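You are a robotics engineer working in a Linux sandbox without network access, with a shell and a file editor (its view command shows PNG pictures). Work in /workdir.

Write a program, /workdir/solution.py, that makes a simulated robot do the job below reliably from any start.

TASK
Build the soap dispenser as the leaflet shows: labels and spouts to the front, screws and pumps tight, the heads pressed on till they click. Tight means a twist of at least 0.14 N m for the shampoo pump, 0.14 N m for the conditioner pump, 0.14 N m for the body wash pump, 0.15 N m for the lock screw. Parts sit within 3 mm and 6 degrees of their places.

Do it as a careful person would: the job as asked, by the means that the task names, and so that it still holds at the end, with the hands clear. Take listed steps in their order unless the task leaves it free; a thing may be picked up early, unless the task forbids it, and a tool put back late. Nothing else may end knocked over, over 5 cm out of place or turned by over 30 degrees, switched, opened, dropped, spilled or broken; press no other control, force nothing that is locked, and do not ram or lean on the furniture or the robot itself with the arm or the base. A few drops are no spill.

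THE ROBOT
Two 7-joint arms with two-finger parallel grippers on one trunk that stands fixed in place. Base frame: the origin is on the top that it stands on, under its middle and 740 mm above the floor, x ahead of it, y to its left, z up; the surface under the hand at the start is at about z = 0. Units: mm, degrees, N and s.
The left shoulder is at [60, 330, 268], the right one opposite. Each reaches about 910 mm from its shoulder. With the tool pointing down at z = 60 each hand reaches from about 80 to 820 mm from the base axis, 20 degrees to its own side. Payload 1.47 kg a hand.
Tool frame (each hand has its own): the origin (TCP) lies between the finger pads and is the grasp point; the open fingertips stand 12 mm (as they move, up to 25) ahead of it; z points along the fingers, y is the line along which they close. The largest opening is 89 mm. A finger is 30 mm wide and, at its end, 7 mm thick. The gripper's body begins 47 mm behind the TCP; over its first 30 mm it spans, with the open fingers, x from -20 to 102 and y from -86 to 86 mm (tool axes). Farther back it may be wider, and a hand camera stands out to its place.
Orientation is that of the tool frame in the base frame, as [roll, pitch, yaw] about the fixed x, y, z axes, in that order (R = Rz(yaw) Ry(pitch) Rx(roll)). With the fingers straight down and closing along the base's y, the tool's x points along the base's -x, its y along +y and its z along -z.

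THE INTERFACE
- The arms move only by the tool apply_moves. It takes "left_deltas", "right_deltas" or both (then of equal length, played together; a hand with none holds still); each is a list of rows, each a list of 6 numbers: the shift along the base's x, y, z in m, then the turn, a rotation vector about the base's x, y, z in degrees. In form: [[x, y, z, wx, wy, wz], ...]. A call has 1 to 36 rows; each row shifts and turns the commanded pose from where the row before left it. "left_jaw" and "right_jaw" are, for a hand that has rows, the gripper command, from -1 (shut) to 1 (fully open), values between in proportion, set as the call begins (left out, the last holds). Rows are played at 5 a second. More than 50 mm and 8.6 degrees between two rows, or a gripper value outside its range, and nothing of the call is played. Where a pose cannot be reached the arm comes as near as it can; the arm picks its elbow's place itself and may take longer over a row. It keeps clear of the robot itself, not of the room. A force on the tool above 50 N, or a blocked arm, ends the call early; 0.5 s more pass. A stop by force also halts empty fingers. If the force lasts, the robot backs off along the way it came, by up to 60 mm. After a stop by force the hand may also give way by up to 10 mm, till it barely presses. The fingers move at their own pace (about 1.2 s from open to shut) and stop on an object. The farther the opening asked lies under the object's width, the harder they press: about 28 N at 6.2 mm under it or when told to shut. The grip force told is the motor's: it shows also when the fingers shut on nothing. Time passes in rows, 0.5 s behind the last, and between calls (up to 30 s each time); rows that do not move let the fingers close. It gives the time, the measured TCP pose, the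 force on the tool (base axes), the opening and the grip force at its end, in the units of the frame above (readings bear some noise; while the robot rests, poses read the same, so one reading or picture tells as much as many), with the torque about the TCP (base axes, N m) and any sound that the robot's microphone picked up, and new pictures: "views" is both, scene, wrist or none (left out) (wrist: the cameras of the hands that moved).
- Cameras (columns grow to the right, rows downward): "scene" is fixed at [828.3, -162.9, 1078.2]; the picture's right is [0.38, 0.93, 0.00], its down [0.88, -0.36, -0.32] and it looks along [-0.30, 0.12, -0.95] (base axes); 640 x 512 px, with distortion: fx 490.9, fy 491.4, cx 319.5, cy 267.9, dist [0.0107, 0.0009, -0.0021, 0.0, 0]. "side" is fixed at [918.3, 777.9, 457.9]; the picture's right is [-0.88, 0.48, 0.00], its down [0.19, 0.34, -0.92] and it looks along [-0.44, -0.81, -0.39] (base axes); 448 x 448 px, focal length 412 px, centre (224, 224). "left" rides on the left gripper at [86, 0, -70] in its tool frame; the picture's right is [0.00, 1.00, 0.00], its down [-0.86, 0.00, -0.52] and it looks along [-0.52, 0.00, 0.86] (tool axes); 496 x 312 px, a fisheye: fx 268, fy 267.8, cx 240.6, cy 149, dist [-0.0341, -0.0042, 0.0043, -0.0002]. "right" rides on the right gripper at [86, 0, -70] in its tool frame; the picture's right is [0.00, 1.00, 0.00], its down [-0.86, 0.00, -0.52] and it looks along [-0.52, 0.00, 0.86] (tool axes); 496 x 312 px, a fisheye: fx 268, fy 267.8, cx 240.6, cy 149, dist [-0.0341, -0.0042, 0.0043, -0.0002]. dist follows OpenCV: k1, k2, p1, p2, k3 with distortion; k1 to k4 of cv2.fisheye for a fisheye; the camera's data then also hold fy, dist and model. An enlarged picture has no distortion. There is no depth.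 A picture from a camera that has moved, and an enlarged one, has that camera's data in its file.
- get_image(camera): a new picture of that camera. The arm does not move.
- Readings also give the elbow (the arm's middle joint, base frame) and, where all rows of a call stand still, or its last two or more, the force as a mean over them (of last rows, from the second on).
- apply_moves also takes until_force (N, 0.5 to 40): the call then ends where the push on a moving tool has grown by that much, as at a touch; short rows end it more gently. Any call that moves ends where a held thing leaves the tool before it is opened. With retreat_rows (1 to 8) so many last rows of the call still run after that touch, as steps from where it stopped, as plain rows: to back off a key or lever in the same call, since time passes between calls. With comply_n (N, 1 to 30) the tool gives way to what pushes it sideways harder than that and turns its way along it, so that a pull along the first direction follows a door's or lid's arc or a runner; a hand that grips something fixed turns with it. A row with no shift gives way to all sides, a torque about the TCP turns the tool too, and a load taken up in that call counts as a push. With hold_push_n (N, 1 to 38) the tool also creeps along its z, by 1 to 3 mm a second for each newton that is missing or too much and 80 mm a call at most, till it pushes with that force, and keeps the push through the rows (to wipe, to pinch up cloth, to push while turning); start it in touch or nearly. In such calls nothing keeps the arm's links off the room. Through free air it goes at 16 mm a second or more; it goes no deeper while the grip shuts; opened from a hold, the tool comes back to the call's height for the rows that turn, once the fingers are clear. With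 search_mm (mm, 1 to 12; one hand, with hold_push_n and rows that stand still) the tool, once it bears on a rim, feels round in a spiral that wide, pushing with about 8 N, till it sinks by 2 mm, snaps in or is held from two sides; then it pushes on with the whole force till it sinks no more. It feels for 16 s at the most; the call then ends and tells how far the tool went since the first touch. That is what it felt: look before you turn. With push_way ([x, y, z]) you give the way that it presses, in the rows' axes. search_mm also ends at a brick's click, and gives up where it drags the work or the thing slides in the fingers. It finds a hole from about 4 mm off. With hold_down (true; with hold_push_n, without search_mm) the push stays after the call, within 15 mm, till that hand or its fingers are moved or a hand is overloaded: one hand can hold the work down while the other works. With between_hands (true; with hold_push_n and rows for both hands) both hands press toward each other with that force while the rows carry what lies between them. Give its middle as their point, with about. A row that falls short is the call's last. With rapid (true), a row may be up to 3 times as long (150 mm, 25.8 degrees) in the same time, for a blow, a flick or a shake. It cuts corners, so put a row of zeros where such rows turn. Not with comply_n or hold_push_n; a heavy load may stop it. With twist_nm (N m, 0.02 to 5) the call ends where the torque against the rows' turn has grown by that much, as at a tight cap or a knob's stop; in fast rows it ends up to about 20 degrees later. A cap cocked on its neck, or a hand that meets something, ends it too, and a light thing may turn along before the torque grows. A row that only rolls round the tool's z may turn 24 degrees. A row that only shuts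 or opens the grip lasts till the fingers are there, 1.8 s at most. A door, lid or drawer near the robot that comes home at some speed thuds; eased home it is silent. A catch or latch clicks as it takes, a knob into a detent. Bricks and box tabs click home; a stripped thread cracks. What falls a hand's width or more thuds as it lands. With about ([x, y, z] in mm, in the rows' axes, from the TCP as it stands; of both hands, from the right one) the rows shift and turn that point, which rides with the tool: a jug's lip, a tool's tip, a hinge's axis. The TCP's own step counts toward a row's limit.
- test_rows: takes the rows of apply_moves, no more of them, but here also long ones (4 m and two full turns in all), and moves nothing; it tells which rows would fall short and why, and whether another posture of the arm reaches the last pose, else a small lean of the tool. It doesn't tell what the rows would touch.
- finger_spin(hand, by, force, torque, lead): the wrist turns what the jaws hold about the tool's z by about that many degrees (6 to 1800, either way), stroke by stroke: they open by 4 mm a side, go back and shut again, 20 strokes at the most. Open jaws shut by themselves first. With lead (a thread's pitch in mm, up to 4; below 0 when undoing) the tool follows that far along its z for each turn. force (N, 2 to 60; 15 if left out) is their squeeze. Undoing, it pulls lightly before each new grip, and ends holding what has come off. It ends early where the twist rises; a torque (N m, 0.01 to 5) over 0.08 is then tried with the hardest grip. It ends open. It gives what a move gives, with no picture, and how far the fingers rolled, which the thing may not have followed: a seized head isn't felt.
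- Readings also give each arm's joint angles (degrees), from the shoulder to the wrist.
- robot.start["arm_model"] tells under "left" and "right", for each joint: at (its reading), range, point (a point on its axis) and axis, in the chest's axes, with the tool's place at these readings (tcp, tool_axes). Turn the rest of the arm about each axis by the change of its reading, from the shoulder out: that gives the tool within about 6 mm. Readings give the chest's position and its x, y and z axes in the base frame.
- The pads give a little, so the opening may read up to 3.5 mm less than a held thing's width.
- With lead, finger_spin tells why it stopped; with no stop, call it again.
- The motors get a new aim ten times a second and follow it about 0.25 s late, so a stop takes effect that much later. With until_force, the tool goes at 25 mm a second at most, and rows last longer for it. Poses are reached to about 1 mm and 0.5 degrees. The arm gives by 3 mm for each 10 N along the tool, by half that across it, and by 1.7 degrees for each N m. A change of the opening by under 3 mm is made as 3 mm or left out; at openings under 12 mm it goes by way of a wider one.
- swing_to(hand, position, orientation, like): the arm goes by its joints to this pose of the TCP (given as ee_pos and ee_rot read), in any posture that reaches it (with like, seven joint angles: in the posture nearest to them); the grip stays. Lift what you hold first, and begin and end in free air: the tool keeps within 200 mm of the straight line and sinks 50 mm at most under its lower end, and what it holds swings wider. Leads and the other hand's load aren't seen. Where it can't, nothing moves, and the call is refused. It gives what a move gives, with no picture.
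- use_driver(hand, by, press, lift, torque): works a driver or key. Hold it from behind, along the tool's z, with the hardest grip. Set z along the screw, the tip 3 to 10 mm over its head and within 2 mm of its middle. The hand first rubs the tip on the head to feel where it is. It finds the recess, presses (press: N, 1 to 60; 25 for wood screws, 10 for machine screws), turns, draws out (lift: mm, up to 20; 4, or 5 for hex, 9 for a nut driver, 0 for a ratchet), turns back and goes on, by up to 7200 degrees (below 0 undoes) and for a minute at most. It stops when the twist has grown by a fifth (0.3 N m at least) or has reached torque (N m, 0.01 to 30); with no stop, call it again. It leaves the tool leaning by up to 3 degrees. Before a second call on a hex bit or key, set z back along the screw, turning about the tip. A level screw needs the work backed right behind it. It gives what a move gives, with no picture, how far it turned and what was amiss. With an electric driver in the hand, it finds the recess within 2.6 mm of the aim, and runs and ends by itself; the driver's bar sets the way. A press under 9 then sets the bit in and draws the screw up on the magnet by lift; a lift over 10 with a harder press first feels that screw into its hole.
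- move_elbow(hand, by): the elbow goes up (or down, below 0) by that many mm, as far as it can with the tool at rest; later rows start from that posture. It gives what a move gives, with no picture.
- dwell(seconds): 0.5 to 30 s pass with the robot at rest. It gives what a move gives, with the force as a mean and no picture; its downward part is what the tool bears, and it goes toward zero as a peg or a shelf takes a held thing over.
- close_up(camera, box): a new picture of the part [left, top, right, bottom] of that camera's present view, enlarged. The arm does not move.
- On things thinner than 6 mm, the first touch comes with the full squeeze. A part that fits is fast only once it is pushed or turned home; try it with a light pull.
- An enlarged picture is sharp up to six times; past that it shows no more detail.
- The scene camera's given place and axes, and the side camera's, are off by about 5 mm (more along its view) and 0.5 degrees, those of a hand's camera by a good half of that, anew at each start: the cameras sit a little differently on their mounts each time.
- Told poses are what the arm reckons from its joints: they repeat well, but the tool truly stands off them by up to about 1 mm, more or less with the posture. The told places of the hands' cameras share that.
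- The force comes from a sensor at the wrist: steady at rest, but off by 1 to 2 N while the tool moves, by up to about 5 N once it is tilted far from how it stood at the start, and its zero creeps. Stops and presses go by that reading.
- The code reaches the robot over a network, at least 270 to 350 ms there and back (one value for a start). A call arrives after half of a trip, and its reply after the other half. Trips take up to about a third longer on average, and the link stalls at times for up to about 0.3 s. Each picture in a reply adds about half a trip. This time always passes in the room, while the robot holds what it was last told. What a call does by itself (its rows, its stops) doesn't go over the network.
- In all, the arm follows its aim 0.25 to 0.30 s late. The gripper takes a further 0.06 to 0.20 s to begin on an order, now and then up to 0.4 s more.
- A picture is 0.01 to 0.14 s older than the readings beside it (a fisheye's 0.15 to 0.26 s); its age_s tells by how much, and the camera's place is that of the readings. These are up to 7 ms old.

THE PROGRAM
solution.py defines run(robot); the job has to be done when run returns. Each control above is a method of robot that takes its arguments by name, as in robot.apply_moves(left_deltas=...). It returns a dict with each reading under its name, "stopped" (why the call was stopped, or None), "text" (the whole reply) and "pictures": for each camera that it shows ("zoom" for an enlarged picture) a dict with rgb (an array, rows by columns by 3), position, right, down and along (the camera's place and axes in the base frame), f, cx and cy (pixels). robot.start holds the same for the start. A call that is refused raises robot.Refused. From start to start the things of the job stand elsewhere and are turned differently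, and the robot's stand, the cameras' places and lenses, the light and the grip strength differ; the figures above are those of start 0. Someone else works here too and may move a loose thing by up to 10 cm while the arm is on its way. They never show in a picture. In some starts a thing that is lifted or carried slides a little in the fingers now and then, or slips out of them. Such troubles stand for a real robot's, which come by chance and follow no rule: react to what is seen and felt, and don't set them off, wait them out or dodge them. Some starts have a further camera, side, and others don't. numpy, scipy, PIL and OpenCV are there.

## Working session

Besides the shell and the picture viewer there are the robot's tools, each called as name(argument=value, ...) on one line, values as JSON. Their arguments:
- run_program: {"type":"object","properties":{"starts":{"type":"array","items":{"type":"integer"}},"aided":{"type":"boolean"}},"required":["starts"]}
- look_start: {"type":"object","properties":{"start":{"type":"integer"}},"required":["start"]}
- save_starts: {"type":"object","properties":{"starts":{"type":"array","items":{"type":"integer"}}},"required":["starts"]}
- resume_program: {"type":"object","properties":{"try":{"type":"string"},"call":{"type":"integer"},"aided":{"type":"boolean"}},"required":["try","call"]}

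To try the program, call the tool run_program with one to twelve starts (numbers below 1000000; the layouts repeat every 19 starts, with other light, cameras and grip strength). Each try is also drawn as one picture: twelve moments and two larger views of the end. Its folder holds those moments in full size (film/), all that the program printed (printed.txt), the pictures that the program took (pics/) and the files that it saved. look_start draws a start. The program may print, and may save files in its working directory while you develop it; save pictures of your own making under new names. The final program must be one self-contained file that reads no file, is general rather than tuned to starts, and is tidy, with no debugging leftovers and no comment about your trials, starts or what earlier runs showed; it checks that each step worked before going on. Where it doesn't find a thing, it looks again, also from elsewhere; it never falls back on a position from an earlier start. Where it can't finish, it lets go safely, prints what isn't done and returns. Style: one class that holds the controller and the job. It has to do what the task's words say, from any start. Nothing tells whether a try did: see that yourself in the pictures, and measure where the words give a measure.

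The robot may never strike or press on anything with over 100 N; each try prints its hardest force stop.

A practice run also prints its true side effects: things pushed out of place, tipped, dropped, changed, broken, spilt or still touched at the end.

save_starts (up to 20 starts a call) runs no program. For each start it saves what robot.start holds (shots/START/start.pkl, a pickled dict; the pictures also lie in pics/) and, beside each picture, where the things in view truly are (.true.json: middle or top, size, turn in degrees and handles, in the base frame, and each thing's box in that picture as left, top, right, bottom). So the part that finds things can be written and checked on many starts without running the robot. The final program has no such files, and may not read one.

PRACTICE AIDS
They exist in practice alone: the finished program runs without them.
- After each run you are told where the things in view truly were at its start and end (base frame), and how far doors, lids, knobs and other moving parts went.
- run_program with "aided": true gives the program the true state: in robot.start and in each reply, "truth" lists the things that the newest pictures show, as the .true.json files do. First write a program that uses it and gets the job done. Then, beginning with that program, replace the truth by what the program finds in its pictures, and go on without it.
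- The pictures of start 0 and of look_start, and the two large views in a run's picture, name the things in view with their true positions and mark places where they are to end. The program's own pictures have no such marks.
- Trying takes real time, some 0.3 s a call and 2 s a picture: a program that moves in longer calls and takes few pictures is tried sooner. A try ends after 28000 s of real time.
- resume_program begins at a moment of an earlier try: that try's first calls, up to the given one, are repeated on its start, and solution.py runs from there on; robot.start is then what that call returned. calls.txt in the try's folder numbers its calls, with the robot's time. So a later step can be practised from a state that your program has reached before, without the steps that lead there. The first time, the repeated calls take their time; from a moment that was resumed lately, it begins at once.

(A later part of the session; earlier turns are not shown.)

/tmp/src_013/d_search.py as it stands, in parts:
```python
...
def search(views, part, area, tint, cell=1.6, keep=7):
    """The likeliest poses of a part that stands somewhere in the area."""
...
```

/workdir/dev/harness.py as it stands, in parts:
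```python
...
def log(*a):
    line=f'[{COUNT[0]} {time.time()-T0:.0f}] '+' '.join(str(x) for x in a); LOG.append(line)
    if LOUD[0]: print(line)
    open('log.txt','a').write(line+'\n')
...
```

run_program(starts=[59,60,63,65,66,67,68,71,72,73,74,75], aided=true)

```text
start 59: the program ran to its end; ended at 2191 s after 582 calls; force stops 0; side effects: none; picture: runs/014_start59/film.png
truly, at the start (base frame, mm): dispenser stand middle [488.0, -3.0, 58.0], turned 22.0 degrees; shampoo flask middle [399.0, -240.0, 67.0], turned 92.0 degrees; body wash flask middle [403.0, -325.0, 67.0], turned 92.0 degrees; conditioner flask middle [407.0, -410.0, 67.0], turned 92.0 degrees; drip grid middle [537.0, 270.0, 16.0], turned 91.0 degrees; bottle yoke middle [498.0, -321.0, 17.0], turned 92.0 degrees; drip pan middle [573.0, -318.0, 11.0], turned 92.0 degrees; shampoo pump middle [378.0, 306.0, 81.0], turned 91.0 degrees; body wash pump middle [379.0, 250.0, 81.0], turned 91.0 degrees; conditioner pump middle [376.0, 362.0, 81.0], turned 91.0 degrees; shampoo pump head middle [469.0, 343.0, 13.0], turned 91.0 degrees; conditioner pump head middle [472.0, 223.0, 13.0], turned 91.0 degrees; lock screw middle [590.0, 353.0, 16.0], turned 91.0 degrees; body wash pump head middle [471.0, 283.0, 13.0], turned 91.0 degrees; lock screw middle [607.0, 307.0, 8.0], turned -35.0 degrees; pump tray middle [482.0, 309.0, 58.0], turned 91.0 degrees
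truly, at the end (base frame, mm): dispenser stand middle [488.0, -3.0, 58.0], turned 22.0 degrees; shampoo flask middle [423.0, -8.0, 73.0], turned 23.0 degrees; body wash flask middle [538.0, 38.0, 73.0], turned 23.0 degrees; conditioner flask middle [481.0, 15.0, 73.0], turned 23.0 degrees; drip grid middle [501.0, -36.0, 26.0], turned -158.0 degrees; bottle yoke middle [480.0, 15.0, 118.0], turned -158.0 degrees; drip pan middle [501.0, -36.0, 17.0], turned -158.0 degrees; shampoo pump middle [423.0, -8.0, 88.0], turned 35.0 degrees; body wash pump middle [538.0, 38.0, 88.0], turned 37.0 degrees; conditioner pump middle [481.0, 15.0, 88.0], turned 57.0 degrees; shampoo pump head middle [442.0, 358.0, 11.0], turned 78.0 degrees; conditioner pump head middle [428.0, 239.0, 13.0], turned 83.0 degrees; lock screw middle [457.0, 353.0, 18.0], turned 78.0 degrees; body wash pump head middle [437.0, 301.0, 13.0], turned 84.0 degrees; lock screw middle [391.0, -291.0, 8.0], turned -20.0 degrees; guest towel middle [257.0, 537.0, 24.0], its own corners [[375.0, 500.0, 7.0], [356.0, 603.0, 7.0], [149.0, 598.0, 25.0], [133.0, 475.0, 49.0]], 26% lying open
the drip grid: the grid does not go into its place
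the first screw: the first screw is not where it should be
the first screw: the first screw is not where it should be
the first screw: the first screw is not where it should be
the second screw: the left hand was stopped: stopped in row 2 (left hand): the arm was blocked (forearm on something outside); the commanded pose is now the measured one
the second screw: the second screw slipped out of the fingers
the second screw: a screw is not to be found
the green pump: the green pump met something over its place
the orange head: there is no way to grip the orange head
the orange head: there is no way to grip the orange head
the orange head: there is no way to grip the orange head
the green head: there is no way to grip the green head
the green head: there is no way to grip the green head
the green head: there is no way to grip the green head
the blue head: there is no way to grip the blue head
the blue head: there is no way to grip the blue head
the blue head: there is no way to grip the blue head
BAD ['the first screw', 'the second screw', 'the orange head', 'the green head', 'the blue head'] []

start 60: the program ran to its end; ended at 901 s after 361 calls; force stops 0; side effects: none; picture: runs/014_start60/film.png
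truly, at the start (base frame, mm): dispenser stand middle [449.0, 70.0, 58.0], turned 9.0 degrees; shampoo flask middle [387.0, -220.0, 67.0], turned 90.0 degrees; body wash flask middle [387.0, -305.0, 67.0], turned 90.0 degrees; conditioner flask middle [387.0, -390.0, 67.0], turned 90.0 degrees; drip grid middle [537.0, 269.0, 16.0], turned 89.0 degrees; bottle yoke middle [482.0, -305.0, 17.0], turned 90.0 degrees; drip pan middle [557.0, -305.0, 11.0], turned 90.0 degrees; shampoo pump middle [379.0, 311.0, 81.0], turned 89.0 degrees; body wash pump middle [378.0, 255.0, 81.0], turned 89.0 degrees; conditioner pump middle [380.0, 367.0, 81.0], turned 89.0 degrees; shampoo pump head middle [472.0, 345.0, 13.0], turned 89.0 degrees; conditioner pump head middle [470.0, 225.0, 13.0], turned 89.0 degrees; lock screw middle [592.0, 350.0, 16.0], turned 89.0 degrees; body wash pump head middle [471.0, 285.0, 13.0], turned 89.0 degrees; lock screw middle [643.0, 336.0, 4.0], turned 127.0 degrees; soap dispenser leaflet middle [210.0, 0.0, 133.0], turned 90.0 degrees
truly, at the end (base frame, mm): dispenser stand middle [449.0, 70.0, 58.0], turned 9.0 degrees; shampoo flask middle [385.0, 80.0, 73.0], turned 9.0 degrees; body wash flask middle [507.0, 100.0, 73.0], turned 9.0 degrees; conditioner flask middle [446.0, 90.0, 73.0], turned 9.0 degrees; drip grid middle [455.0, 36.0, 26.0], turned -171.0 degrees; bottle yoke middle [482.0, -304.0, 17.0], turned 90.0 degrees; drip pan middle [455.0, 36.0, 17.0], turned 9.0 degrees; shampoo pump middle [379.0, 311.0, 81.0], turned 89.0 degrees; body wash pump middle [378.0, 255.0, 81.0], turned 89.0 degrees; conditioner pump middle [380.0, 367.0, 81.0], turned 89.0 degrees; shampoo pump head middle [472.0, 345.0, 13.0], turned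 89.0 degrees; conditioner pump head middle [470.0, 225.0, 13.0], turned 89.0 degrees; lock screw middle [592.0, 350.0, 16.0], turned 89.0 degrees; body wash pump head middle [471.0, 285.0, 13.0], turned 89.0 degrees; lock screw middle [643.0, 336.0, 4.0], turned 127.0 degrees; guest towel middle [256.0, 535.0, 24.0], its own corners [[373.0, 495.0, 7.0], [357.0, 599.0, 7.0], [149.0, 599.0, 25.0], [131.0, 475.0, 49.0]], 26% lying open
the blue flask: the blue flask does not go into its place
the yoke: the yoke does not go into its place
the yoke: the yoke does not go into its place
the yoke: the yoke does not go into its place
BAD ['the yoke'] ['the first screw', 'the second screw', 'turning in the first screw', 'turning in the second screw', 'tightening the first screw', 'tightening the second screw', 'putting the key back', 'the orange pump', 'the green pump', 'the blue pump', 'the orange head', 'the green head', 'the blue head']

start 63: the program ran to its end; ended at 818 s after 324 calls; force stops 0; side effects: none; picture: runs/014_start63/film.png
truly, at the start (base frame, mm): dispenser stand middle [537.0, -1.0, 58.0], turned 110.0 degrees; shampoo flask middle [449.0, -242.0, 67.0], turned 85.0 degrees; body wash flask middle [442.0, -327.0, 67.0], turned 85.0 degrees; conditioner flask middle [435.0, -412.0, 67.0], turned 85.0 degrees; drip grid middle [581.0, 256.0, 16.0], turned 87.0 degrees; bottle yoke middle [537.0, -335.0, 17.0], turned 85.0 degrees; drip pan middle [611.0, -341.0, 11.0], turned 85.0 degrees; shampoo pump middle [425.0, 305.0, 81.0], turned 87.0 degrees; body wash pump middle [422.0, 249.0, 81.0], turned 87.0 degrees; conditioner pump middle [428.0, 361.0, 81.0], turned 87.0 degrees; shampoo pump head middle [519.0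, 335.0, 13.0], turned 87.0 degrees; conditioner pump head middle [512.0, 215.0, 13.0], turned 87.0 degrees; lock screw middle [640.0, 335.0, 16.0], turned 87.0 degrees; body wash pump head middle [505.0, 273.0, 13.0], turned -123.0 degrees; lock screw middle [653.0, 295.0, 16.0], turned 61.0 degrees; soap dispenser leaflet middle [256.0, -18.0, 133.0], turned 90.0 degrees
truly, at the end (base frame, mm): dispenser stand middle [537.0, -1.0, 58.0], turned 110.0 degrees; shampoo flask middle [540.0, -65.0, 73.0], turned 110.0 degrees; body wash flask middle [497.0, 51.0, 73.0], turned 110.0 degrees; conditioner flask middle [519.0, -7.0, 73.0], turned 110.0 degrees; drip grid middle [569.0, 12.0, 26.0], turned 110.0 degrees; bottle yoke middle [537.0, -335.0, 17.0], turned 85.0 degrees; drip pan middle [569.0, 11.0, 17.0], turned 110.0 degrees; shampoo pump middle [425.0, 305.0, 81.0], turned 87.0 degrees; body wash pump middle [422.0, 249.0, 81.0], turned 87.0 degrees; conditioner pump middle [428.0, 361.0, 81.0], turned 87.0 degrees; shampoo pump head middle [519.0, 335.0, 13.0], turned 87.0 degrees; conditioner pump head middle [512.0, 215.0, 13.0], turned 87.0 degrees; lock screw middle [640.0, 335.0, 16.0], turned 87.0 degrees; body wash pump head middle [505.0, 273.0, 13.0], turned -123.0 degrees; lock screw middle [653.0, 295.0, 16.0], turned 61.0 degrees; guest towel middle [306.0, 535.0, 24.0], its own corners [[423.0, 495.0, 7.0], [407.0, 599.0, 7.0], [199.0, 599.0, 25.0], [181.0, 475.0, 49.0]], 26% lying open
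the yoke: the yoke does not go into its place
the yoke: the yoke does not go into its place
the yoke: the yoke does not go into its place
BAD ['the yoke'] ['the first screw', 'the second screw', 'turning in the first screw', 'turning in the second screw', 'tightening the first screw', 'tightening the second screw', 'putting the key back', 'the orange pump', 'the green pump', 'the blue pump', 'the orange head', 'the green head', 'the blue head']

start 65: the program ran to its end; ended at 1826 s after 536 calls; force stops 0; side effects: none; picture: runs/014_start65/film.png
truly, at the start (base frame, mm): dispenser stand middle [484.0, 55.0, 58.0], turned 145.0 degrees; shampoo flask middle [383.0, -190.0, 67.0], turned 89.0 degrees; body wash flask middle [381.0, -275.0, 67.0], turned 89.0 degrees; conditioner flask middle [379.0, -360.0, 67.0], turned 89.0 degrees; drip grid middle [541.0, 313.0, 16.0], turned 90.0 degrees; bottle yoke middle [476.0, -277.0, 17.0], turned 89.0 degrees; drip pan middle [551.0, -279.0, 11.0], turned 89.0 degrees; shampoo pump middle [382.0, 354.0, 81.0], turned 90.0 degrees; body wash pump middle [382.0, 298.0, 81.0], turned 90.0 degrees; conditioner pump middle [382.0, 410.0, 81.0], turned 90.0 degrees; shampoo pump head middle [475.0, 388.0, 13.0], turned 90.0 degrees; conditioner pump head middle [474.0, 268.0, 13.0], turned 90.0 degrees; lock screw middle [595.0, 395.0, 16.0], turned 90.0 degrees; body wash pump head middle [474.0, 328.0, 13.0], turned 90.0 degrees; lock screw middle [578.0, 351.0, 8.0], turned 45.0 degrees; soap dispenser leaflet middle [210.0, 50.0, 133.0], turned 90.0 degrees
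truly, at the end (base frame, mm): dispenser stand middle [484.0, 55.0, 58.0], turned 145.0 degrees; shampoo flask middle [524.0, 3.0, 73.0], turned 145.0 degrees; body wash flask middle [423.0, 75.0, 73.0], turned 145.0 degrees; conditioner flask middle [473.0, 39.0, 73.0], turned 145.0 degrees; drip grid middle [504.0, 82.0, 26.0], turned 145.0 degrees; bottle yoke middle [474.0, 38.0, 118.0], turned -36.0 degrees; drip pan middle [504.0, 82.0, 17.0], turned -35.0 degrees; shampoo pump middle [524.0, 3.0, 88.0], turned 55.0 degrees; body wash pump middle [423.0, 75.0, 88.0], turned 50.0 degrees; conditioner pump middle [473.0, 39.0, 88.0], turned 54.0 degrees; shampoo pump head middle [533.0, 18.0, 157.0], turned 150.0 degrees; conditioner pump head middle [486.0, 51.0, 157.0], turned 135.0 degrees; lock screw middle [596.0, 395.0, 16.0], turned 90.0 degrees; body wash pump head middle [433.0, 89.0, 157.0], turned 145.0 degrees; lock screw middle [578.0, 351.0, 8.0], turned 34.0 degrees; guest towel middle [256.0, 585.0, 24.0], its own corners [[373.0, 545.0, 7.0], [357.0, 649.0, 7.0], [149.0, 649.0, 25.0], [131.0, 525.0, 49.0]], 26% lying open
the first screw: the first screw is not where it should be
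the first screw: the first screw is not where it should be
the first screw: the first screw is not where it should be
the second screw: the fingers met something over the second screw
the second screw: the fingers met something over the second screw
the second screw: the fingers met something over the second screw
the green pump: the green pump met something over its place
the blue pump: the blue pump met something over its place
BAD ['the first screw', 'the second screw'] []

start 66: the program ran to its end; ended at 2332 s after 570 calls; force stops 1, the hardest at 50 N; side effects: none; picture: runs/014_start66/film.png
truly, at the start (base frame, mm): dispenser stand middle [561.0, 32.0, 58.0], turned 153.0 degrees; shampoo flask middle [453.0, -185.0, 67.0], turned 92.0 degrees; body wash flask middle [456.0, -269.0, 67.0], turned 92.0 degrees; conditioner flask middle [459.0, -354.0, 67.0], turned 92.0 degrees; drip grid middle [598.0, 315.0, 16.0], turned 93.0 degrees; bottle yoke middle [551.0, -266.0, 17.0], turned 92.0 degrees; drip pan middle [626.0, -264.0, 11.0], turned 92.0 degrees; shampoo pump middle [437.0, 347.0, 81.0], turned 93.0 degrees; body wash pump middle [439.0, 291.0, 81.0], turned 93.0 degrees; conditioner pump middle [434.0, 403.0, 81.0], turned 93.0 degrees; shampoo pump head middle [528.0, 387.0, 13.0], turned 93.0 degrees; conditioner pump head middle [533.0, 267.0, 13.0], turned 93.0 degrees; lock screw middle [648.0, 399.0, 16.0], turned 93.0 degrees; body wash pump head middle [531.0, 320.0, 13.0], turned 151.0 degrees; lock screw middle [650.0, 355.0, 16.0], turned 93.0 degrees; soap dispenser leaflet middle [263.0, 83.0, 133.0], turned 86.0 degrees
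truly, at the end (base frame, mm): dispenser stand middle [561.0, 32.0, 58.0], turned 153.0 degrees; shampoo flask middle [607.0, -14.0, 73.0], turned 154.0 degrees; body wash flask middle [497.0, 42.0, 73.0], turned 153.0 degrees; conditioner flask middle [552.0, 14.0, 73.0], turned 154.0 degrees; drip grid middle [577.0, 61.0, 26.0], turned 153.0 degrees; bottle yoke middle [551.0, 15.0, 118.0], turned -27.0 degrees; drip pan middle [577.0, 62.0, 17.0], turned -27.0 degrees; shampoo pump middle [607.0, -14.0, 88.0], turned 67.0 degrees; body wash pump middle [497.0, 42.0, 88.0], turned 70.0 degrees; conditioner pump middle [552.0, 14.0, 88.0], turned 66.0 degrees; shampoo pump head middle [615.0, 2.0, 157.0], turned 154.0 degrees; conditioner pump head middle [557.0, 31.0, 157.0], turned 164.0 degrees; lock screw middle [648.0, 399.0, 16.0], turned 93.0 degrees; body wash pump head middle [505.0, 58.0, 157.0], turned 153.0 degrees; lock screw middle [645.0, -33.0, 115.0], turned 41.0 degrees; guest towel middle [306.0, 585.0, 24.0], its own corners [[423.0, 545.0, 7.0], [407.0, 649.0, 7.0], [199.0, 649.0, 25.0], [181.0, 525.0, 49.0]], 26% lying open
the first screw: the first screw is not where it should be
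the first screw: the first screw is not where it should be
the first screw: the first screw is not where it should be
turning in the second screw: the second screw does not turn home
BAD ['the first screw', 'tightening the second screw'] []

start 67: the program ran to its end; ended at 1685 s after 434 calls; force stops 0; side effects: none; picture: runs/014_start67/film.png
truly, at the start (base frame, mm): dispenser stand middle [557.0, -82.0, 58.0], turned -82.0 degrees; shampoo flask middle [449.0, -331.0, 67.0], turned 93.0 degrees; body wash flask middle [452.0, -416.0, 67.0], turned 93.0 degrees; conditioner flask middle [456.0, -501.0, 67.0], turned 93.0 degrees; drip grid middle [578.0, 171.0, 16.0], turned 91.0 degrees; bottle yoke middle [547.0, -411.0, 17.0], turned 93.0 degrees; drip pan middle [622.0, -408.0, 11.0], turned 93.0 degrees; shampoo pump middle [419.0, 209.0, 81.0], turned 91.0 degrees; body wash pump middle [419.0, 153.0, 81.0], turned 91.0 degrees; conditioner pump middle [418.0, 265.0, 81.0], turned 91.0 degrees; shampoo pump head middle [511.0, 245.0, 13.0], turned 91.0 degrees; conditioner pump head middle [512.0, 125.0, 13.0], turned 91.0 degrees; lock screw middle [645.0, 251.0, 16.0], turned -171.0 degrees; body wash pump head middle [511.0, 185.0, 13.0], turned 91.0 degrees; lock screw middle [632.0, 209.0, 16.0], turned 91.0 degrees; soap dispenser leaflet middle [255.0, -68.0, 133.0], turned 91.0 degrees
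truly, at the end (base frame, mm): dispenser stand middle [557.0, -82.0, 58.0], turned -82.0 degrees; shampoo flask middle [569.0, -18.0, 73.0], turned -83.0 degrees; body wash flask middle [585.0, -141.0, 73.0], turned -82.0 degrees; conditioner flask middle [577.0, -79.0, 73.0], turned -83.0 degrees; drip grid middle [524.0, -85.0, 22.0], turned 98.0 degrees; bottle yoke middle [578.0, -79.0, 118.0], turned -82.0 degrees; drip pan middle [622.0, -408.0, 11.0], turned 93.0 degrees; shampoo pump middle [419.0, 209.0, 81.0], turned 91.0 degrees; body wash pump middle [419.0, 153.0, 81.0], turned 91.0 degrees; conditioner pump middle [418.0, 265.0, 81.0], turned 91.0 degrees; shampoo pump head middle [511.0, 245.0, 13.0], turned 91.0 degrees; conditioner pump head middle [512.0, 125.0, 13.0], turned 91.0 degrees; lock screw middle [590.0, -182.0, 115.0], turned 17.0 degrees; body wash pump head middle [511.0, 185.0, 13.0], turned 91.0 degrees; lock screw middle [563.0, 24.0, 115.0], turned 56.0 degrees; guest towel middle [306.0, 435.0, 24.0], its own corners [[423.0, 395.0, 7.0], [407.0, 499.0, 7.0], [199.0, 499.0, 25.0], [181.0, 375.0, 49.0]], 26% lying open
the drip pan: the fingers did not close on the pan
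the drip pan: the fingers did not close on the pan
the drip pan: the fingers did not close on the pan
the blue flask: the fingers met something over the blue flask
the blue flask: the blue flask is not where it was
the yoke: the yoke is not where it should be
BAD ['the drip pan', 'tightening the second screw', 'putting the key back', 'the orange pump', 'the green pump', 'the blue pump'] []

start 68: the program ran to its end; ended at 1237 s after 521 calls; force stops 0; side effects: none; picture: runs/014_start68/film.png
truly, at the start (base frame, mm): dispenser stand middle [539.0, 96.0, 58.0], turned -17.0 degrees; shampoo flask middle [445.0, -180.0, 67.0], turned 90.0 degrees; body wash flask middle [445.0, -265.0, 67.0], turned 90.0 degrees; conditioner flask middle [445.0, -350.0, 67.0], turned 90.0 degrees; drip grid middle [587.0, 320.0, 16.0], turned 92.0 degrees; bottle yoke middle [540.0, -265.0, 17.0], turned 90.0 degrees; drip pan middle [615.0, -265.0, 11.0], turned 90.0 degrees; shampoo pump middle [427.0, 355.0, 81.0], turned 92.0 degrees; body wash pump middle [429.0, 299.0, 81.0], turned 92.0 degrees; conditioner pump middle [425.0, 411.0, 81.0], turned 92.0 degrees; shampoo pump head middle [518.0, 393.0, 13.0], turned 92.0 degrees; conditioner pump head middle [522.0, 273.0, 13.0], turned 92.0 degrees; lock screw middle [639.0, 404.0, 16.0], turned 92.0 degrees; body wash pump head middle [520.0, 333.0, 13.0], turned 92.0 degrees; lock screw middle [655.0, 348.0, 16.0], turned -95.0 degrees; soap dispenser leaflet middle [262.0, 128.0, 133.0], turned 93.0 degrees
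truly, at the end (base frame, mm): dispenser stand middle [539.0, 96.0, 58.0], turned -17.0 degrees; shampoo flask middle [485.0, 133.0, 73.0], turned -17.0 degrees; body wash flask middle [604.0, 98.0, 73.0], turned -17.0 degrees; conditioner flask middle [544.0, 115.0, 73.0], turned -17.0 degrees; drip grid middle [529.0, 63.0, 26.0], turned 163.0 degrees; bottle yoke middle [541.0, -265.0, 17.0], turned 90.0 degrees; drip pan middle [529.0, 63.0, 17.0], turned -17.0 degrees; shampoo pump middle [427.0, 355.0, 81.0], turned 92.0 degrees; body wash pump middle [429.0, 299.0, 81.0], turned 92.0 degrees; conditioner pump middle [425.0, 411.0, 81.0], turned 92.0 degrees; shampoo pump head middle [518.0, 393.0, 13.0], turned 92.0 degrees; conditioner pump head middle [522.0, 273.0, 13.0], turned 92.0 degrees; lock screw middle [639.0, 404.0, 16.0], turned 92.0 degrees; body wash pump head middle [520.0, 333.0, 13.0], turned 92.0 degrees; lock screw middle [655.0, 348.0, 16.0], turned -95.0 degrees; guest towel middle [306.0, 585.0, 24.0], its own corners [[423.0, 545.0, 7.0], [407.0, 649.0, 7.0], [199.0, 649.0, 25.0], [181.0, 525.0, 49.0]], 26% lying open
the orange flask: the orange flask does not go into its place
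the green flask: the green flask does not go into its place
the blue flask: the blue flask does not go into its place
the yoke: the yoke does not go into its place
the yoke: the yoke does not go into its place
the yoke: the yoke does not go into its place
BAD ['the yoke'] ['the first screw', 'the second screw', 'turning in the first screw', 'turning in the second screw', 'tightening the first screw', 'tightening the second screw', 'putting the key back', 'the orange pump', 'the green pump', 'the blue pump', 'the orange head', 'the green head', 'the blue head']

start 71: the program ran to its end; ended at 1433 s after 618 calls; force stops 0; side effects: none; picture: runs/014_start71/film.png
truly, at the start (base frame, mm): dispenser stand middle [423.0, -34.0, 58.0], turned 29.0 degrees; shampoo flask middle [354.0, -274.0, 67.0], turned 87.0 degrees; body wash flask middle [349.0, -358.0, 67.0], turned 87.0 degrees; conditioner flask middle [345.0, -443.0, 67.0], turned 87.0 degrees; drip grid middle [479.0, 225.0, 16.0], turned 90.0 degrees; bottle yoke middle [444.0, -363.0, 17.0], turned 87.0 degrees; drip pan middle [519.0, -367.0, 11.0], turned 87.0 degrees; shampoo pump middle [320.0, 265.0, 81.0], turned 90.0 degrees; body wash pump middle [320.0, 209.0, 81.0], turned 90.0 degrees; conditioner pump middle [320.0, 321.0, 81.0], turned 90.0 degrees; shampoo pump head middle [413.0, 300.0, 13.0], turned 90.0 degrees; conditioner pump head middle [413.0, 180.0, 13.0], turned 90.0 degrees; lock screw middle [516.0, 294.0, 8.0], turned -139.0 degrees; body wash pump head middle [413.0, 240.0, 13.0], turned 90.0 degrees; lock screw middle [533.0, 263.0, 16.0], turned 90.0 degrees; soap dispenser leaflet middle [162.0, -19.0, 133.0], turned 91.0 degrees
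truly, at the end (base frame, mm): dispenser stand middle [424.0, -34.0, 58.0], turned 29.0 degrees; shampoo flask middle [360.0, -45.0, 73.0], turned 29.0 degrees; body wash flask middle [469.0, 14.0, 73.0], turned 29.0 degrees; conditioner flask middle [414.0, -16.0, 73.0], turned 28.0 degrees; drip grid middle [440.0, -63.0, 26.0], turned -151.0 degrees; bottle yoke middle [444.0, -363.0, 17.0], turned 86.0 degrees; drip pan middle [440.0, -64.0, 17.0], turned -151.0 degrees; shampoo pump middle [320.0, 265.0, 81.0], turned 90.0 degrees; body wash pump middle [320.0, 209.0, 81.0], turned 90.0 degrees; conditioner pump middle [320.0, 321.0, 81.0], turned 90.0 degrees; shampoo pump head middle [413.0, 300.0, 13.0], turned 90.0 degrees; conditioner pump head middle [413.0, 180.0, 13.0], turned 90.0 degrees; lock screw middle [516.0, 294.0, 8.0], turned -139.0 degrees; body wash pump head middle [413.0, 240.0, 13.0], turned 90.0 degrees; lock screw middle [533.0, 263.0, 16.0], turned 90.0 degrees; guest towel middle [206.0, 485.0, 24.0], its own corners [[323.0, 445.0, 7.0], [307.0, 549.0, 7.0], [99.0, 549.0, 25.0], [81.0, 425.0, 49.0]], 26% lying open
the drip grid: the grid does not go into its place
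the orange flask: the orange flask does not go into its place
the green flask: the green flask does not go into its place
the green flask: the green flask does not go into its place
the yoke: the yoke does not go into its place
the yoke: the yoke does not go into its place
the yoke: the yoke does not go into its place
BAD ['the yoke'] ['the first screw', 'the second screw', 'turning in the first screw', 'turning in the second screw', 'tightening the first screw', 'tightening the second screw', 'putting the key back', 'the orange pump', 'the green pump', 'the blue pump', 'the orange head', 'the green head', 'the blue head']

start 72: the program ran to its end; ended at 1095 s after 458 calls; force stops 0; side effects: none; picture: runs/014_start72/film.png
truly, at the start (base frame, mm): dispenser stand middle [525.0, -105.0, 58.0], turned 145.0 degrees; shampoo flask middle [443.0, -319.0, 67.0], turned 93.0 degrees; body wash flask middle [447.0, -404.0, 67.0], turned 93.0 degrees; conditioner flask middle [452.0, -488.0, 67.0], turned 93.0 degrees; drip grid middle [604.0, 166.0, 16.0], turned 93.0 degrees; bottle yoke middle [542.0, -399.0, 17.0], turned 93.0 degrees; drip pan middle [617.0, -395.0, 11.0], turned 93.0 degrees; shampoo pump middle [443.0, 199.0, 81.0], turned 93.0 degrees; body wash pump middle [446.0, 143.0, 81.0], turned 93.0 degrees; conditioner pump middle [441.0, 255.0, 81.0], turned 93.0 degrees; shampoo pump head middle [534.0, 238.0, 13.0], turned 93.0 degrees; conditioner pump head middle [540.0, 118.0, 13.0], turned 93.0 degrees; lock screw middle [654.0, 251.0, 16.0], turned 93.0 degrees; body wash pump head middle [526.0, 159.0, 13.0], turned -74.0 degrees; lock screw middle [648.0, 185.0, 8.0], turned -67.0 degrees; soap dispenser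 leaflet middle [265.0, -85.0, 133.0], turned 91.0 degrees
truly, at the end (base frame, mm): dispenser stand middle [525.0, -105.0, 58.0], turned 145.0 degrees; shampoo flask middle [564.0, -156.0, 73.0], turned 145.0 degrees; body wash flask middle [463.0, -85.0, 73.0], turned 145.0 degrees; conditioner flask middle [513.0, -121.0, 73.0], turned 145.0 degrees; drip grid middle [545.0, -77.0, 26.0], turned 145.0 degrees; bottle yoke middle [447.0, -407.0, 12.0], turned 121.0 degrees; drip pan middle [545.0, -77.0, 17.0], turned 145.0 degrees; shampoo pump middle [443.0, 199.0, 81.0], turned 93.0 degrees; body wash pump middle [446.0, 143.0, 81.0], turned 93.0 degrees; conditioner pump middle [441.0, 255.0, 81.0], turned 93.0 degrees; shampoo pump head middle [534.0, 238.0, 13.0], turned 93.0 degrees; conditioner pump head middle [540.0, 118.0, 13.0], turned 93.0 degrees; lock screw middle [654.0, 251.0, 16.0], turned 93.0 degrees; body wash pump head middle [526.0, 159.0, 13.0], turned -74.0 degrees; lock screw middle [648.0, 185.0, 8.0], turned -67.0 degrees; guest towel middle [306.0, 435.0, 24.0], its own corners [[423.0, 395.0, 7.0], [407.0, 499.0, 7.0], [199.0, 499.0, 25.0], [181.0, 375.0, 49.0]], 26% lying open
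the drip grid: the grid does not go into its place
the drip grid: the grid does not go into its place
the blue flask: the blue flask does not go into its place
the blue flask: the blue flask does not go into its place
the yoke: the yoke does not go into its place
the yoke: the yoke slipped out of the fingers
the yoke: the fingers did not close on the yoke
BAD ['the yoke'] ['the first screw', 'the second screw', 'turning in the first screw', 'turning in the second screw', 'tightening the first screw', 'tightening the second screw', 'putting the key back', 'the orange pump', 'the green pump', 'the blue pump', 'the orange head', 'the green head', 'the blue head']

start 73: the program ran to its end; ended at 2982 s after 664 calls; force stops 0; side effects: none; picture: runs/014_start73/film.png
truly, at the start (base frame, mm): dispenser stand middle [536.0, 51.0, 58.0], turned -105.0 degrees; shampoo flask middle [432.0, -193.0, 67.0], turned 93.0 degrees; body wash flask middle [436.0, -278.0, 67.0], turned 93.0 degrees; conditioner flask middle [440.0, -363.0, 67.0], turned 93.0 degrees; drip grid middle [579.0, 325.0, 16.0], turned 90.0 degrees; bottle yoke middle [531.0, -273.0, 17.0], turned 93.0 degrees; drip pan middle [606.0, -270.0, 11.0], turned 93.0 degrees; shampoo pump middle [420.0, 365.0, 81.0], turned 90.0 degrees; body wash pump middle [420.0, 309.0, 81.0], turned 90.0 degrees; conditioner pump middle [420.0, 421.0, 81.0], turned 90.0 degrees; shampoo pump head middle [513.0, 400.0, 13.0], turned 90.0 degrees; conditioner pump head middle [513.0, 280.0, 13.0], turned 90.0 degrees; lock screw middle [633.0, 407.0, 16.0], turned 90.0 degrees; body wash pump head middle [504.0, 340.0, 13.0], turned 165.0 degrees; lock screw middle [633.0, 363.0, 16.0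], turned 90.0 degrees; soap dispenser leaflet middle [260.0, 50.0, 133.0], turned 90.0 degrees
truly, at the end (base frame, mm): dispenser stand middle [536.0, 51.0, 58.0], turned -105.0 degrees; shampoo flask middle [572.0, 105.0, 73.0], turned -105.0 degrees; body wash flask middle [539.0, -14.0, 73.0], turned -104.0 degrees; conditioner flask middle [556.0, 45.0, 73.0], turned -105.0 degrees; drip grid middle [502.0, 60.0, 26.0], turned 75.0 degrees; bottle yoke middle [556.0, 46.0, 118.0], turned 75.0 degrees; drip pan middle [503.0, 59.0, 17.0], turned 75.0 degrees; shampoo pump middle [572.0, 105.0, 88.0], turned 75.0 degrees; body wash pump middle [539.0, -14.0, 88.0], turned 46.0 degrees; conditioner pump middle [556.0, 45.0, 88.0], turned 74.0 degrees; shampoo pump head middle [555.0, 110.0, 158.0], turned -106.0 degrees; conditioner pump head middle [539.0, 50.0, 157.0], turned -105.0 degrees; lock screw middle [633.0, 407.0, 16.0], turned 90.0 degrees; body wash pump head middle [437.0, 366.0, 13.0], turned -164.0 degrees; lock screw middle [528.0, -55.0, 115.0], turned 18.0 degrees; guest towel middle [306.0, 585.0, 24.0], its own corners [[423.0, 545.0, 7.0], [407.0, 649.0, 7.0], [199.0, 649.0, 25.0], [181.0, 525.0, 49.0]], 26% lying open
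the orange flask: the orange flask does not go into its place
the yoke: the yoke does not go into its place
the second screw: the second screw is not where it should be
the second screw: the second screw is not where it should be
the second screw: the second screw is not where it should be
turning in the first screw: the first screw does not turn home
turning in the first screw: the first screw does not turn home
the blue head: the blue head is not where it should be
the blue head: there is no way to grip the blue head
the blue head: there is no way to grip the blue head
BAD ['the second screw', 'tightening the first screw', 'the blue head'] []

start 74: the program ran to its end; ended at 973 s after 394 calls; force stops 0; side effects: none; picture: runs/014_start74/film.png
truly, at the start (base frame, mm): dispenser stand middle [537.0, 77.0, 58.0], turned -111.0 degrees; shampoo flask middle [450.0, -144.0, 67.0], turned 90.0 degrees; body wash flask middle [450.0, -229.0, 67.0], turned 90.0 degrees; conditioner flask middle [449.0, -314.0, 67.0], turned 90.0 degrees; drip grid middle [582.0, 355.0, 16.0], turned 87.0 degrees; bottle yoke middle [545.0, -229.0, 17.0], turned 90.0 degrees; drip pan middle [620.0, -230.0, 11.0], turned 90.0 degrees; shampoo pump middle [426.0, 404.0, 81.0], turned 87.0 degrees; body wash pump middle [422.0, 348.0, 81.0], turned 87.0 degrees; conditioner pump middle [429.0, 460.0, 81.0], turned 87.0 degrees; shampoo pump head middle [533.0, 428.0, 13.0], turned 143.0 degrees; conditioner pump head middle [513.0, 314.0, 13.0], turned 87.0 degrees; lock screw middle [641.0, 434.0, 16.0], turned 87.0 degrees; body wash pump head middle [517.0, 374.0, 13.0], turned 87.0 degrees; lock screw middle [638.0, 390.0, 16.0], turned 87.0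 degrees; pump tray middle [530.0, 398.0, 58.0], turned 87.0 degrees
truly, at the end (base frame, mm): dispenser stand middle [537.0, 77.0, 58.0], turned -111.0 degrees; shampoo flask middle [578.0, 128.0, 73.0], turned -111.0 degrees; body wash flask middle [450.0, -229.0, 67.0], turned 89.0 degrees; conditioner flask middle [556.0, 70.0, 73.0], turned -111.0 degrees; drip grid middle [507.0, 89.0, 26.0], turned -111.0 degrees; bottle yoke middle [545.0, -229.0, 17.0], turned 90.0 degrees; drip pan middle [506.0, 88.0, 17.0], turned 69.0 degrees; shampoo pump middle [426.0, 404.0, 81.0], turned 87.0 degrees; body wash pump middle [422.0, 348.0, 81.0], turned 87.0 degrees; conditioner pump middle [429.0, 460.0, 81.0], turned 87.0 degrees; shampoo pump head middle [533.0, 428.0, 13.0], turned 143.0 degrees; conditioner pump head middle [513.0, 314.0, 13.0], turned 87.0 degrees; lock screw middle [641.0, 434.0, 16.0], turned 87.0 degrees; body wash pump head middle [517.0, 374.0, 13.0], turned 87.0 degrees; lock screw middle [638.0, 390.0, 16.0], turned 87.0 degrees; guest towel middle [306.0, 635.0, 24.0], its own corners [[423.0, 595.0, 7.0], [407.0, 699.0, 7.0], [199.0, 699.0, 25.0], [181.0, 575.0, 49.0]], 26% lying open
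the drip grid: the grid does not go into its place
the blue flask: the blue flask does not go into its place
the blue flask: the blue flask does not go into its place
the blue flask: the blue flask does not go into its place
BAD ['the blue flask'] ['the yoke', 'the first screw', 'the second screw', 'turning in the first screw', 'turning in the second screw', 'tightening the first screw', 'tightening the second screw', 'putting the key back', 'the orange pump', 'the green pump', 'the blue pump', 'the orange head', 'the green head', 'the blue head']

start 75: the program ran to its end; ended at 1985 s after 627 calls; force stops 0; side effects: disp screw1 on the floor; picture: runs/014_start75/film.png
truly, at the start (base frame, mm): dispenser stand middle [558.0, -124.0, 58.0], turned 32.0 degrees; shampoo flask middle [445.0, -330.0, 67.0], turned 90.0 degrees; body wash flask middle [445.0, -415.0, 67.0], turned 90.0 degrees; conditioner flask middle [445.0, -500.0, 67.0], turned 90.0 degrees; drip grid middle [586.0, 171.0, 16.0], turned 93.0 degrees; bottle yoke middle [540.0, -415.0, 17.0], turned 90.0 degrees; drip pan middle [615.0, -415.0, 11.0], turned 90.0 degrees; shampoo pump middle [425.0, 203.0, 81.0], turned 93.0 degrees; body wash pump middle [428.0, 147.0, 81.0], turned 93.0 degrees; conditioner pump middle [423.0, 259.0, 81.0], turned 93.0 degrees; shampoo pump head middle [516.0, 243.0, 13.0], turned 93.0 degrees; conditioner pump head middle [522.0, 123.0, 13.0], turned 93.0 degrees; lock screw middle [636.0, 256.0, 16.0], turned 93.0 degrees; body wash pump head middle [519.0, 183.0, 13.0], turned 93.0 degrees; lock screw middle [656.0, 214.0, 8.0], turned -143.0 degrees; soap dispenser leaflet middle [254.0, -171.0, 133.0], turned 92.0 degrees
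truly, at the end (base frame, mm): dispenser stand middle [558.0, -124.0, 58.0], turned 32.0 degrees; shampoo flask middle [496.0, -139.0, 73.0], turned 32.0 degrees; body wash flask middle [602.0, -74.0, 73.0], turned 32.0 degrees; conditioner flask middle [549.0, -106.0, 73.0], turned 32.0 degrees; drip grid middle [577.0, -153.0, 26.0], turned 31.0 degrees; bottle yoke middle [551.0, -106.0, 118.0], turned -148.0 degrees; drip pan middle [576.0, -153.0, 17.0], turned -149.0 degrees; shampoo pump middle [496.0, -139.0, 88.0], turned 64.0 degrees; body wash pump middle [602.0, -74.0, 88.0], turned 64.0 degrees; conditioner pump middle [549.0, -106.0, 88.0], turned 64.0 degrees; shampoo pump head middle [506.0, -153.0, 158.0], turned 31.0 degrees; conditioner pump head middle [559.0, -121.0, 157.0], turned 31.0 degrees; lock screw middle [639.0, 253.0, 16.0], turned 93.0 degrees; body wash pump head middle [612.0, -89.0, 157.0], turned 31.0 degrees; lock screw middle [1204.0, 880.0, -736.0], turned -44.0 degrees; guest towel middle [306.0, 435.0, 24.0], its own corners [[423.0, 395.0, 7.0], [407.0, 499.0, 7.0], [199.0, 499.0, 25.0], [181.0, 375.0, 49.0]], 26% lying open
the green flask: the green flask does not go into its place
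the blue flask: the blue flask does not go into its place
the yoke: the yoke does not go into its place
the first screw: the first screw is not where it should be
the first screw: the first screw is not where it should be
the first screw: the first screw is not where it should be
the second screw: the fingers met something over the second screw
the second screw: the second screw is not where it should be
the second screw: the fingers did not close on the second screw
the green pump: the green pump met something over its place
BAD ['the first screw', 'the second screw'] []
```

```bash
cd /workdir; cat > dev/pk.py <<'E'
import sys,re,glob
run=sys.argv[1]; pat=sys.argv[2] if len(sys.argv)>2 else ''
for f in sorted(glob.glob(f'/workdir/runs/{run}*/log.txt')):
    cur=None; out=[]
    for l in open(f):
        m=re.match(r'\[(\d+) \d+\] short (.*?) \[\s*(\S+)\s+(\S+)\s*\] (\S+)',l)
        if m:
            if not cur or cur[0]!=m[2] or (float(m[3])==0 and float(m[4])==0): cur=[m[2],m[1],[]]; out.append(cur)
            cur[2].append((float(m[3]),float(m[4]),float(m[5])))
    print(f.split('/')[-2][-2:],' | '.join(f"{''.join(w[0] for w in n.split()) if ' ' in n else n}@{c}:{len(v)}"+(f"({v[-1][0]:.1f},{v[-1][1]:.1f})" if len(v)>1 else '')+(f"[{min(x[2] for x in v[:-1])}..{max(x[2] for x in v[:-1])}]" if len(v)>1 else '')+f"{v[-1][2]}" for n,c,v in out if re.search(pat,n)))
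E
python3 dev/pk.py 014
```

```text
59 pan@39:4(-0.5,0.8)[1.8..3.9]-0.0 | grid@64:23(4.0,1.4)[8.9..11.0]10.3 | grid@123:1-0.2 | of@143:1-0.9 | gf@162:9(-1.5,0.9)[6.5..6.8]0.9 | bf@197:11(1.5,0.9)[5.3..9.4]-0.4 | yoke@234:11(1.8,1.0)[20.4..20.9]-0.6 | op@467:3(0.9,0.0)[4.5..4.7]0.2 | gp@515:10.1 | bp@541:10.5
60 pan@38:2(-0.9,0.0)[3.4..3.4]1.5 | grid@59:10.2 | of@79:1-0.4 | gf@98:1-0.4 | bf@117:23(2.5,0.9)[4.9..9.5]8.4 | bf@174:1-0.0 | yoke@192:23(3.0,1.0)[21.0..21.6]21.2 | yoke@250:23(3.0,1.0)[21.2..21.8]21.4 | yoke@307:23(3.0,1.0)[21.0..21.6]21.4
63 pan@37:3(0.9,0.0)[1.8..3.0]-0.1 | grid@60:10.2 | bf@80:4(-0.5,0.9)[5.9..6.3]0.1 | of@105:6(0.5,0.9)[5.0..5.2]-0.6 | gf@134:3(1.0,0.0)[5.4..5.7]-0.6 | yoke@155:23(3.0,1.0)[21.0..21.5]21.1 | yoke@212:23(3.0,1.0)[20.5..21.4]21.1 | yoke@269:23(3.0,1.0)[21.1..21.4]21.2
65 pan@39:1-0.7 | grid@58:1-0.3 | of@81:1-0.5 | gf@101:10(-1.5,-0.9)[5.1..5.6]-0.6 | bf@139:13(2.0,0.0)[6.0..10.1]0.1 | yoke@181:6(0.6,1.0)[19.6..20.3]-0.9 | op@334:1-0.1 | gp@381:1-0.6 | bp@425:2(-0.9,0.0)[3.7..3.7]-0.1 | oh@476:17.0 | gh@494:16.8 | bh@512:7(0.5,-0.8)[9.2..9.6]7.2
66 pan@40:10.1 | grid@59:3(1.6,0.0)[10.1..10.4]0.6 | of@85:14(-2.5,0.9)[2.8..5.4]-2.0 | gf@131:17(0.0,-1.7)[6.3..10.3]0.4 | bf@182:1-0.6 | yoke@200:11(1.8,1.0)[20.9..21.7]-0.2 | ss@295:3(0.8,0.0)[4.8..5.2]-0.7 | op@406:10.0 | gp@443:1-0.0 | bp@469:1-1.1 | oh@504:16.4 | bh@522:6(0.5,0.8)[8.6..10.5]8.1 | gh@554:17.1
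67 grid@75:1-1.9 | bf@115:4(-0.5,0.9)[5.4..6.0]0.0 | of@141:11(1.5,0.9)[4.8..9.0]-1.2 | gf@180:1-0.1 | yoke@206:1-0.1 | fs@237:1-0.3 | ss@254:2(-0.8,0.0)[5.4..5.4]-0.5
68 pan@39:2(-0.9,0.0)[1.9..1.9]1.3 | grid@60:11.5 | of@81:23(2.5,0.9)[1.8..4.9]2.0 | of@139:3(1.0,0.0)[7.6..7.8]1.9 | of@145:20(2.0,1.7)[1.7..2.8]1.5 | gf@202:23(2.5,0.9)[4.7..8.1]7.4 | gf@259:1-1.0 | bf@279:23(2.5,0.9)[5.0..9.2]7.3 | bf@336:1-1.0 | yoke@353:23(3.0,1.0)[20.5..21.3]20.9 | yoke@410:23(3.0,1.0)[20.6..21.0]20.9 | yoke@467:23(3.0,1.0)[20.6..21.1]20.2
71 pan@43:10.2 | grid@63:23(4.0,1.4)[10.2..12.1]11.9 | grid@121:11.3 | bf@144:16(0.0,1.7)[6.0..7.1]0.3 | of@196:23(2.5,0.9)[5.9..9.7]9.8 | of@254:16(0.0,1.7)[5.7..9.7]-0.2 | gf@306:23(2.5,0.9)[5.3..9.4]9.3 | gf@364:23(2.5,0.9)[5.2..9.5]5.5 | gf@422:4(-0.5,0.9)[5.2..5.3]-0.6 | yoke@447:23(3.0,1.0)[21.3..21.8]21.2 | yoke@505:23(3.0,1.0)[21.2..22.0]21.4 | yoke@563:23(3.0,1.0)[21.1..21.7]21.6
72 pan@39:1-0.5 | grid@58:23(4.0,1.4)[8.7..10.0]9.4 | grid@116:23(4.0,1.4)[9.1..10.1]9.6 | grid@173:1-0.7 | of@193:1-0.3 | gf@212:17(0.0,-1.7)[5.2..9.1]-0.8 | bf@263:23(2.5,0.9)[6.0..11.1]10.2 | bf@320:23(2.5,0.9)[6.2..10.6]10.7 | bf@377:10.3 | yoke@395:23(3.0,1.0)[21.4..22.3]21.7
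73 pan@39:1-0.7 | grid@58:6(0.8,1.4)[9.4..10.4]-0.0 | of@89:23(2.5,0.9)[5.4..9.7]9.5 | of@147:1-0.3 | gf@168:1-0.5 | bf@187:17(0.0,-1.7)[5.4..6.0]-0.2 | yoke@236:23(3.0,1.0)[19.8..20.9]20.3 | yoke@293:5(-0.6,-1.0)[20.3..20.5]-0.6 | fs@331:10(-1.2,-0.7)[3.4..3.8]-1.3 | op@537:10.2 | gp@563:1-0.5 | bp@589:10.5 | oh@627:17.1 | gh@645:17.7
74 pan@39:1-0.3 | grid@60:23(4.0,1.4)[9.6..11.0]9.8 | grid@117:4(-0.8,1.4)[10.2..10.4]0.1 | of@146:21(1.0,1.7)[5.6..9.8]-0.1 | gf@207:1-0.7 | bf@226:23(2.5,0.9)[5.4..9.3]8.3 | bf@283:23(2.5,0.9)[8.4..9.5]7.5 | bf@340:23(2.5,0.9)[7.5..9.3]7.4
75 pan@38:1-0.8 | grid@56:1-1.4 | of@75:3(1.0,0.0)[5.2..5.3]-0.3 | gf@99:23(2.5,0.9)[5.0..9.0]5.1 | gf@156:11(1.5,0.9)[4.8..8.8]-0.8 | bf@195:23(2.5,0.9)[6.1..10.3]8.3 | bf@253:5(-0.5,-0.9)[5.5..7.6]-0.5 | yoke@278:23(3.0,1.0)[21.0..21.5]21.3 | yoke@335:10.2 | op@467:11.1 | gp@512:1-0.6 | bp@547:1-0.4 | oh@573:17.9 | gh@597:18.1 | bh@619:17.2
```

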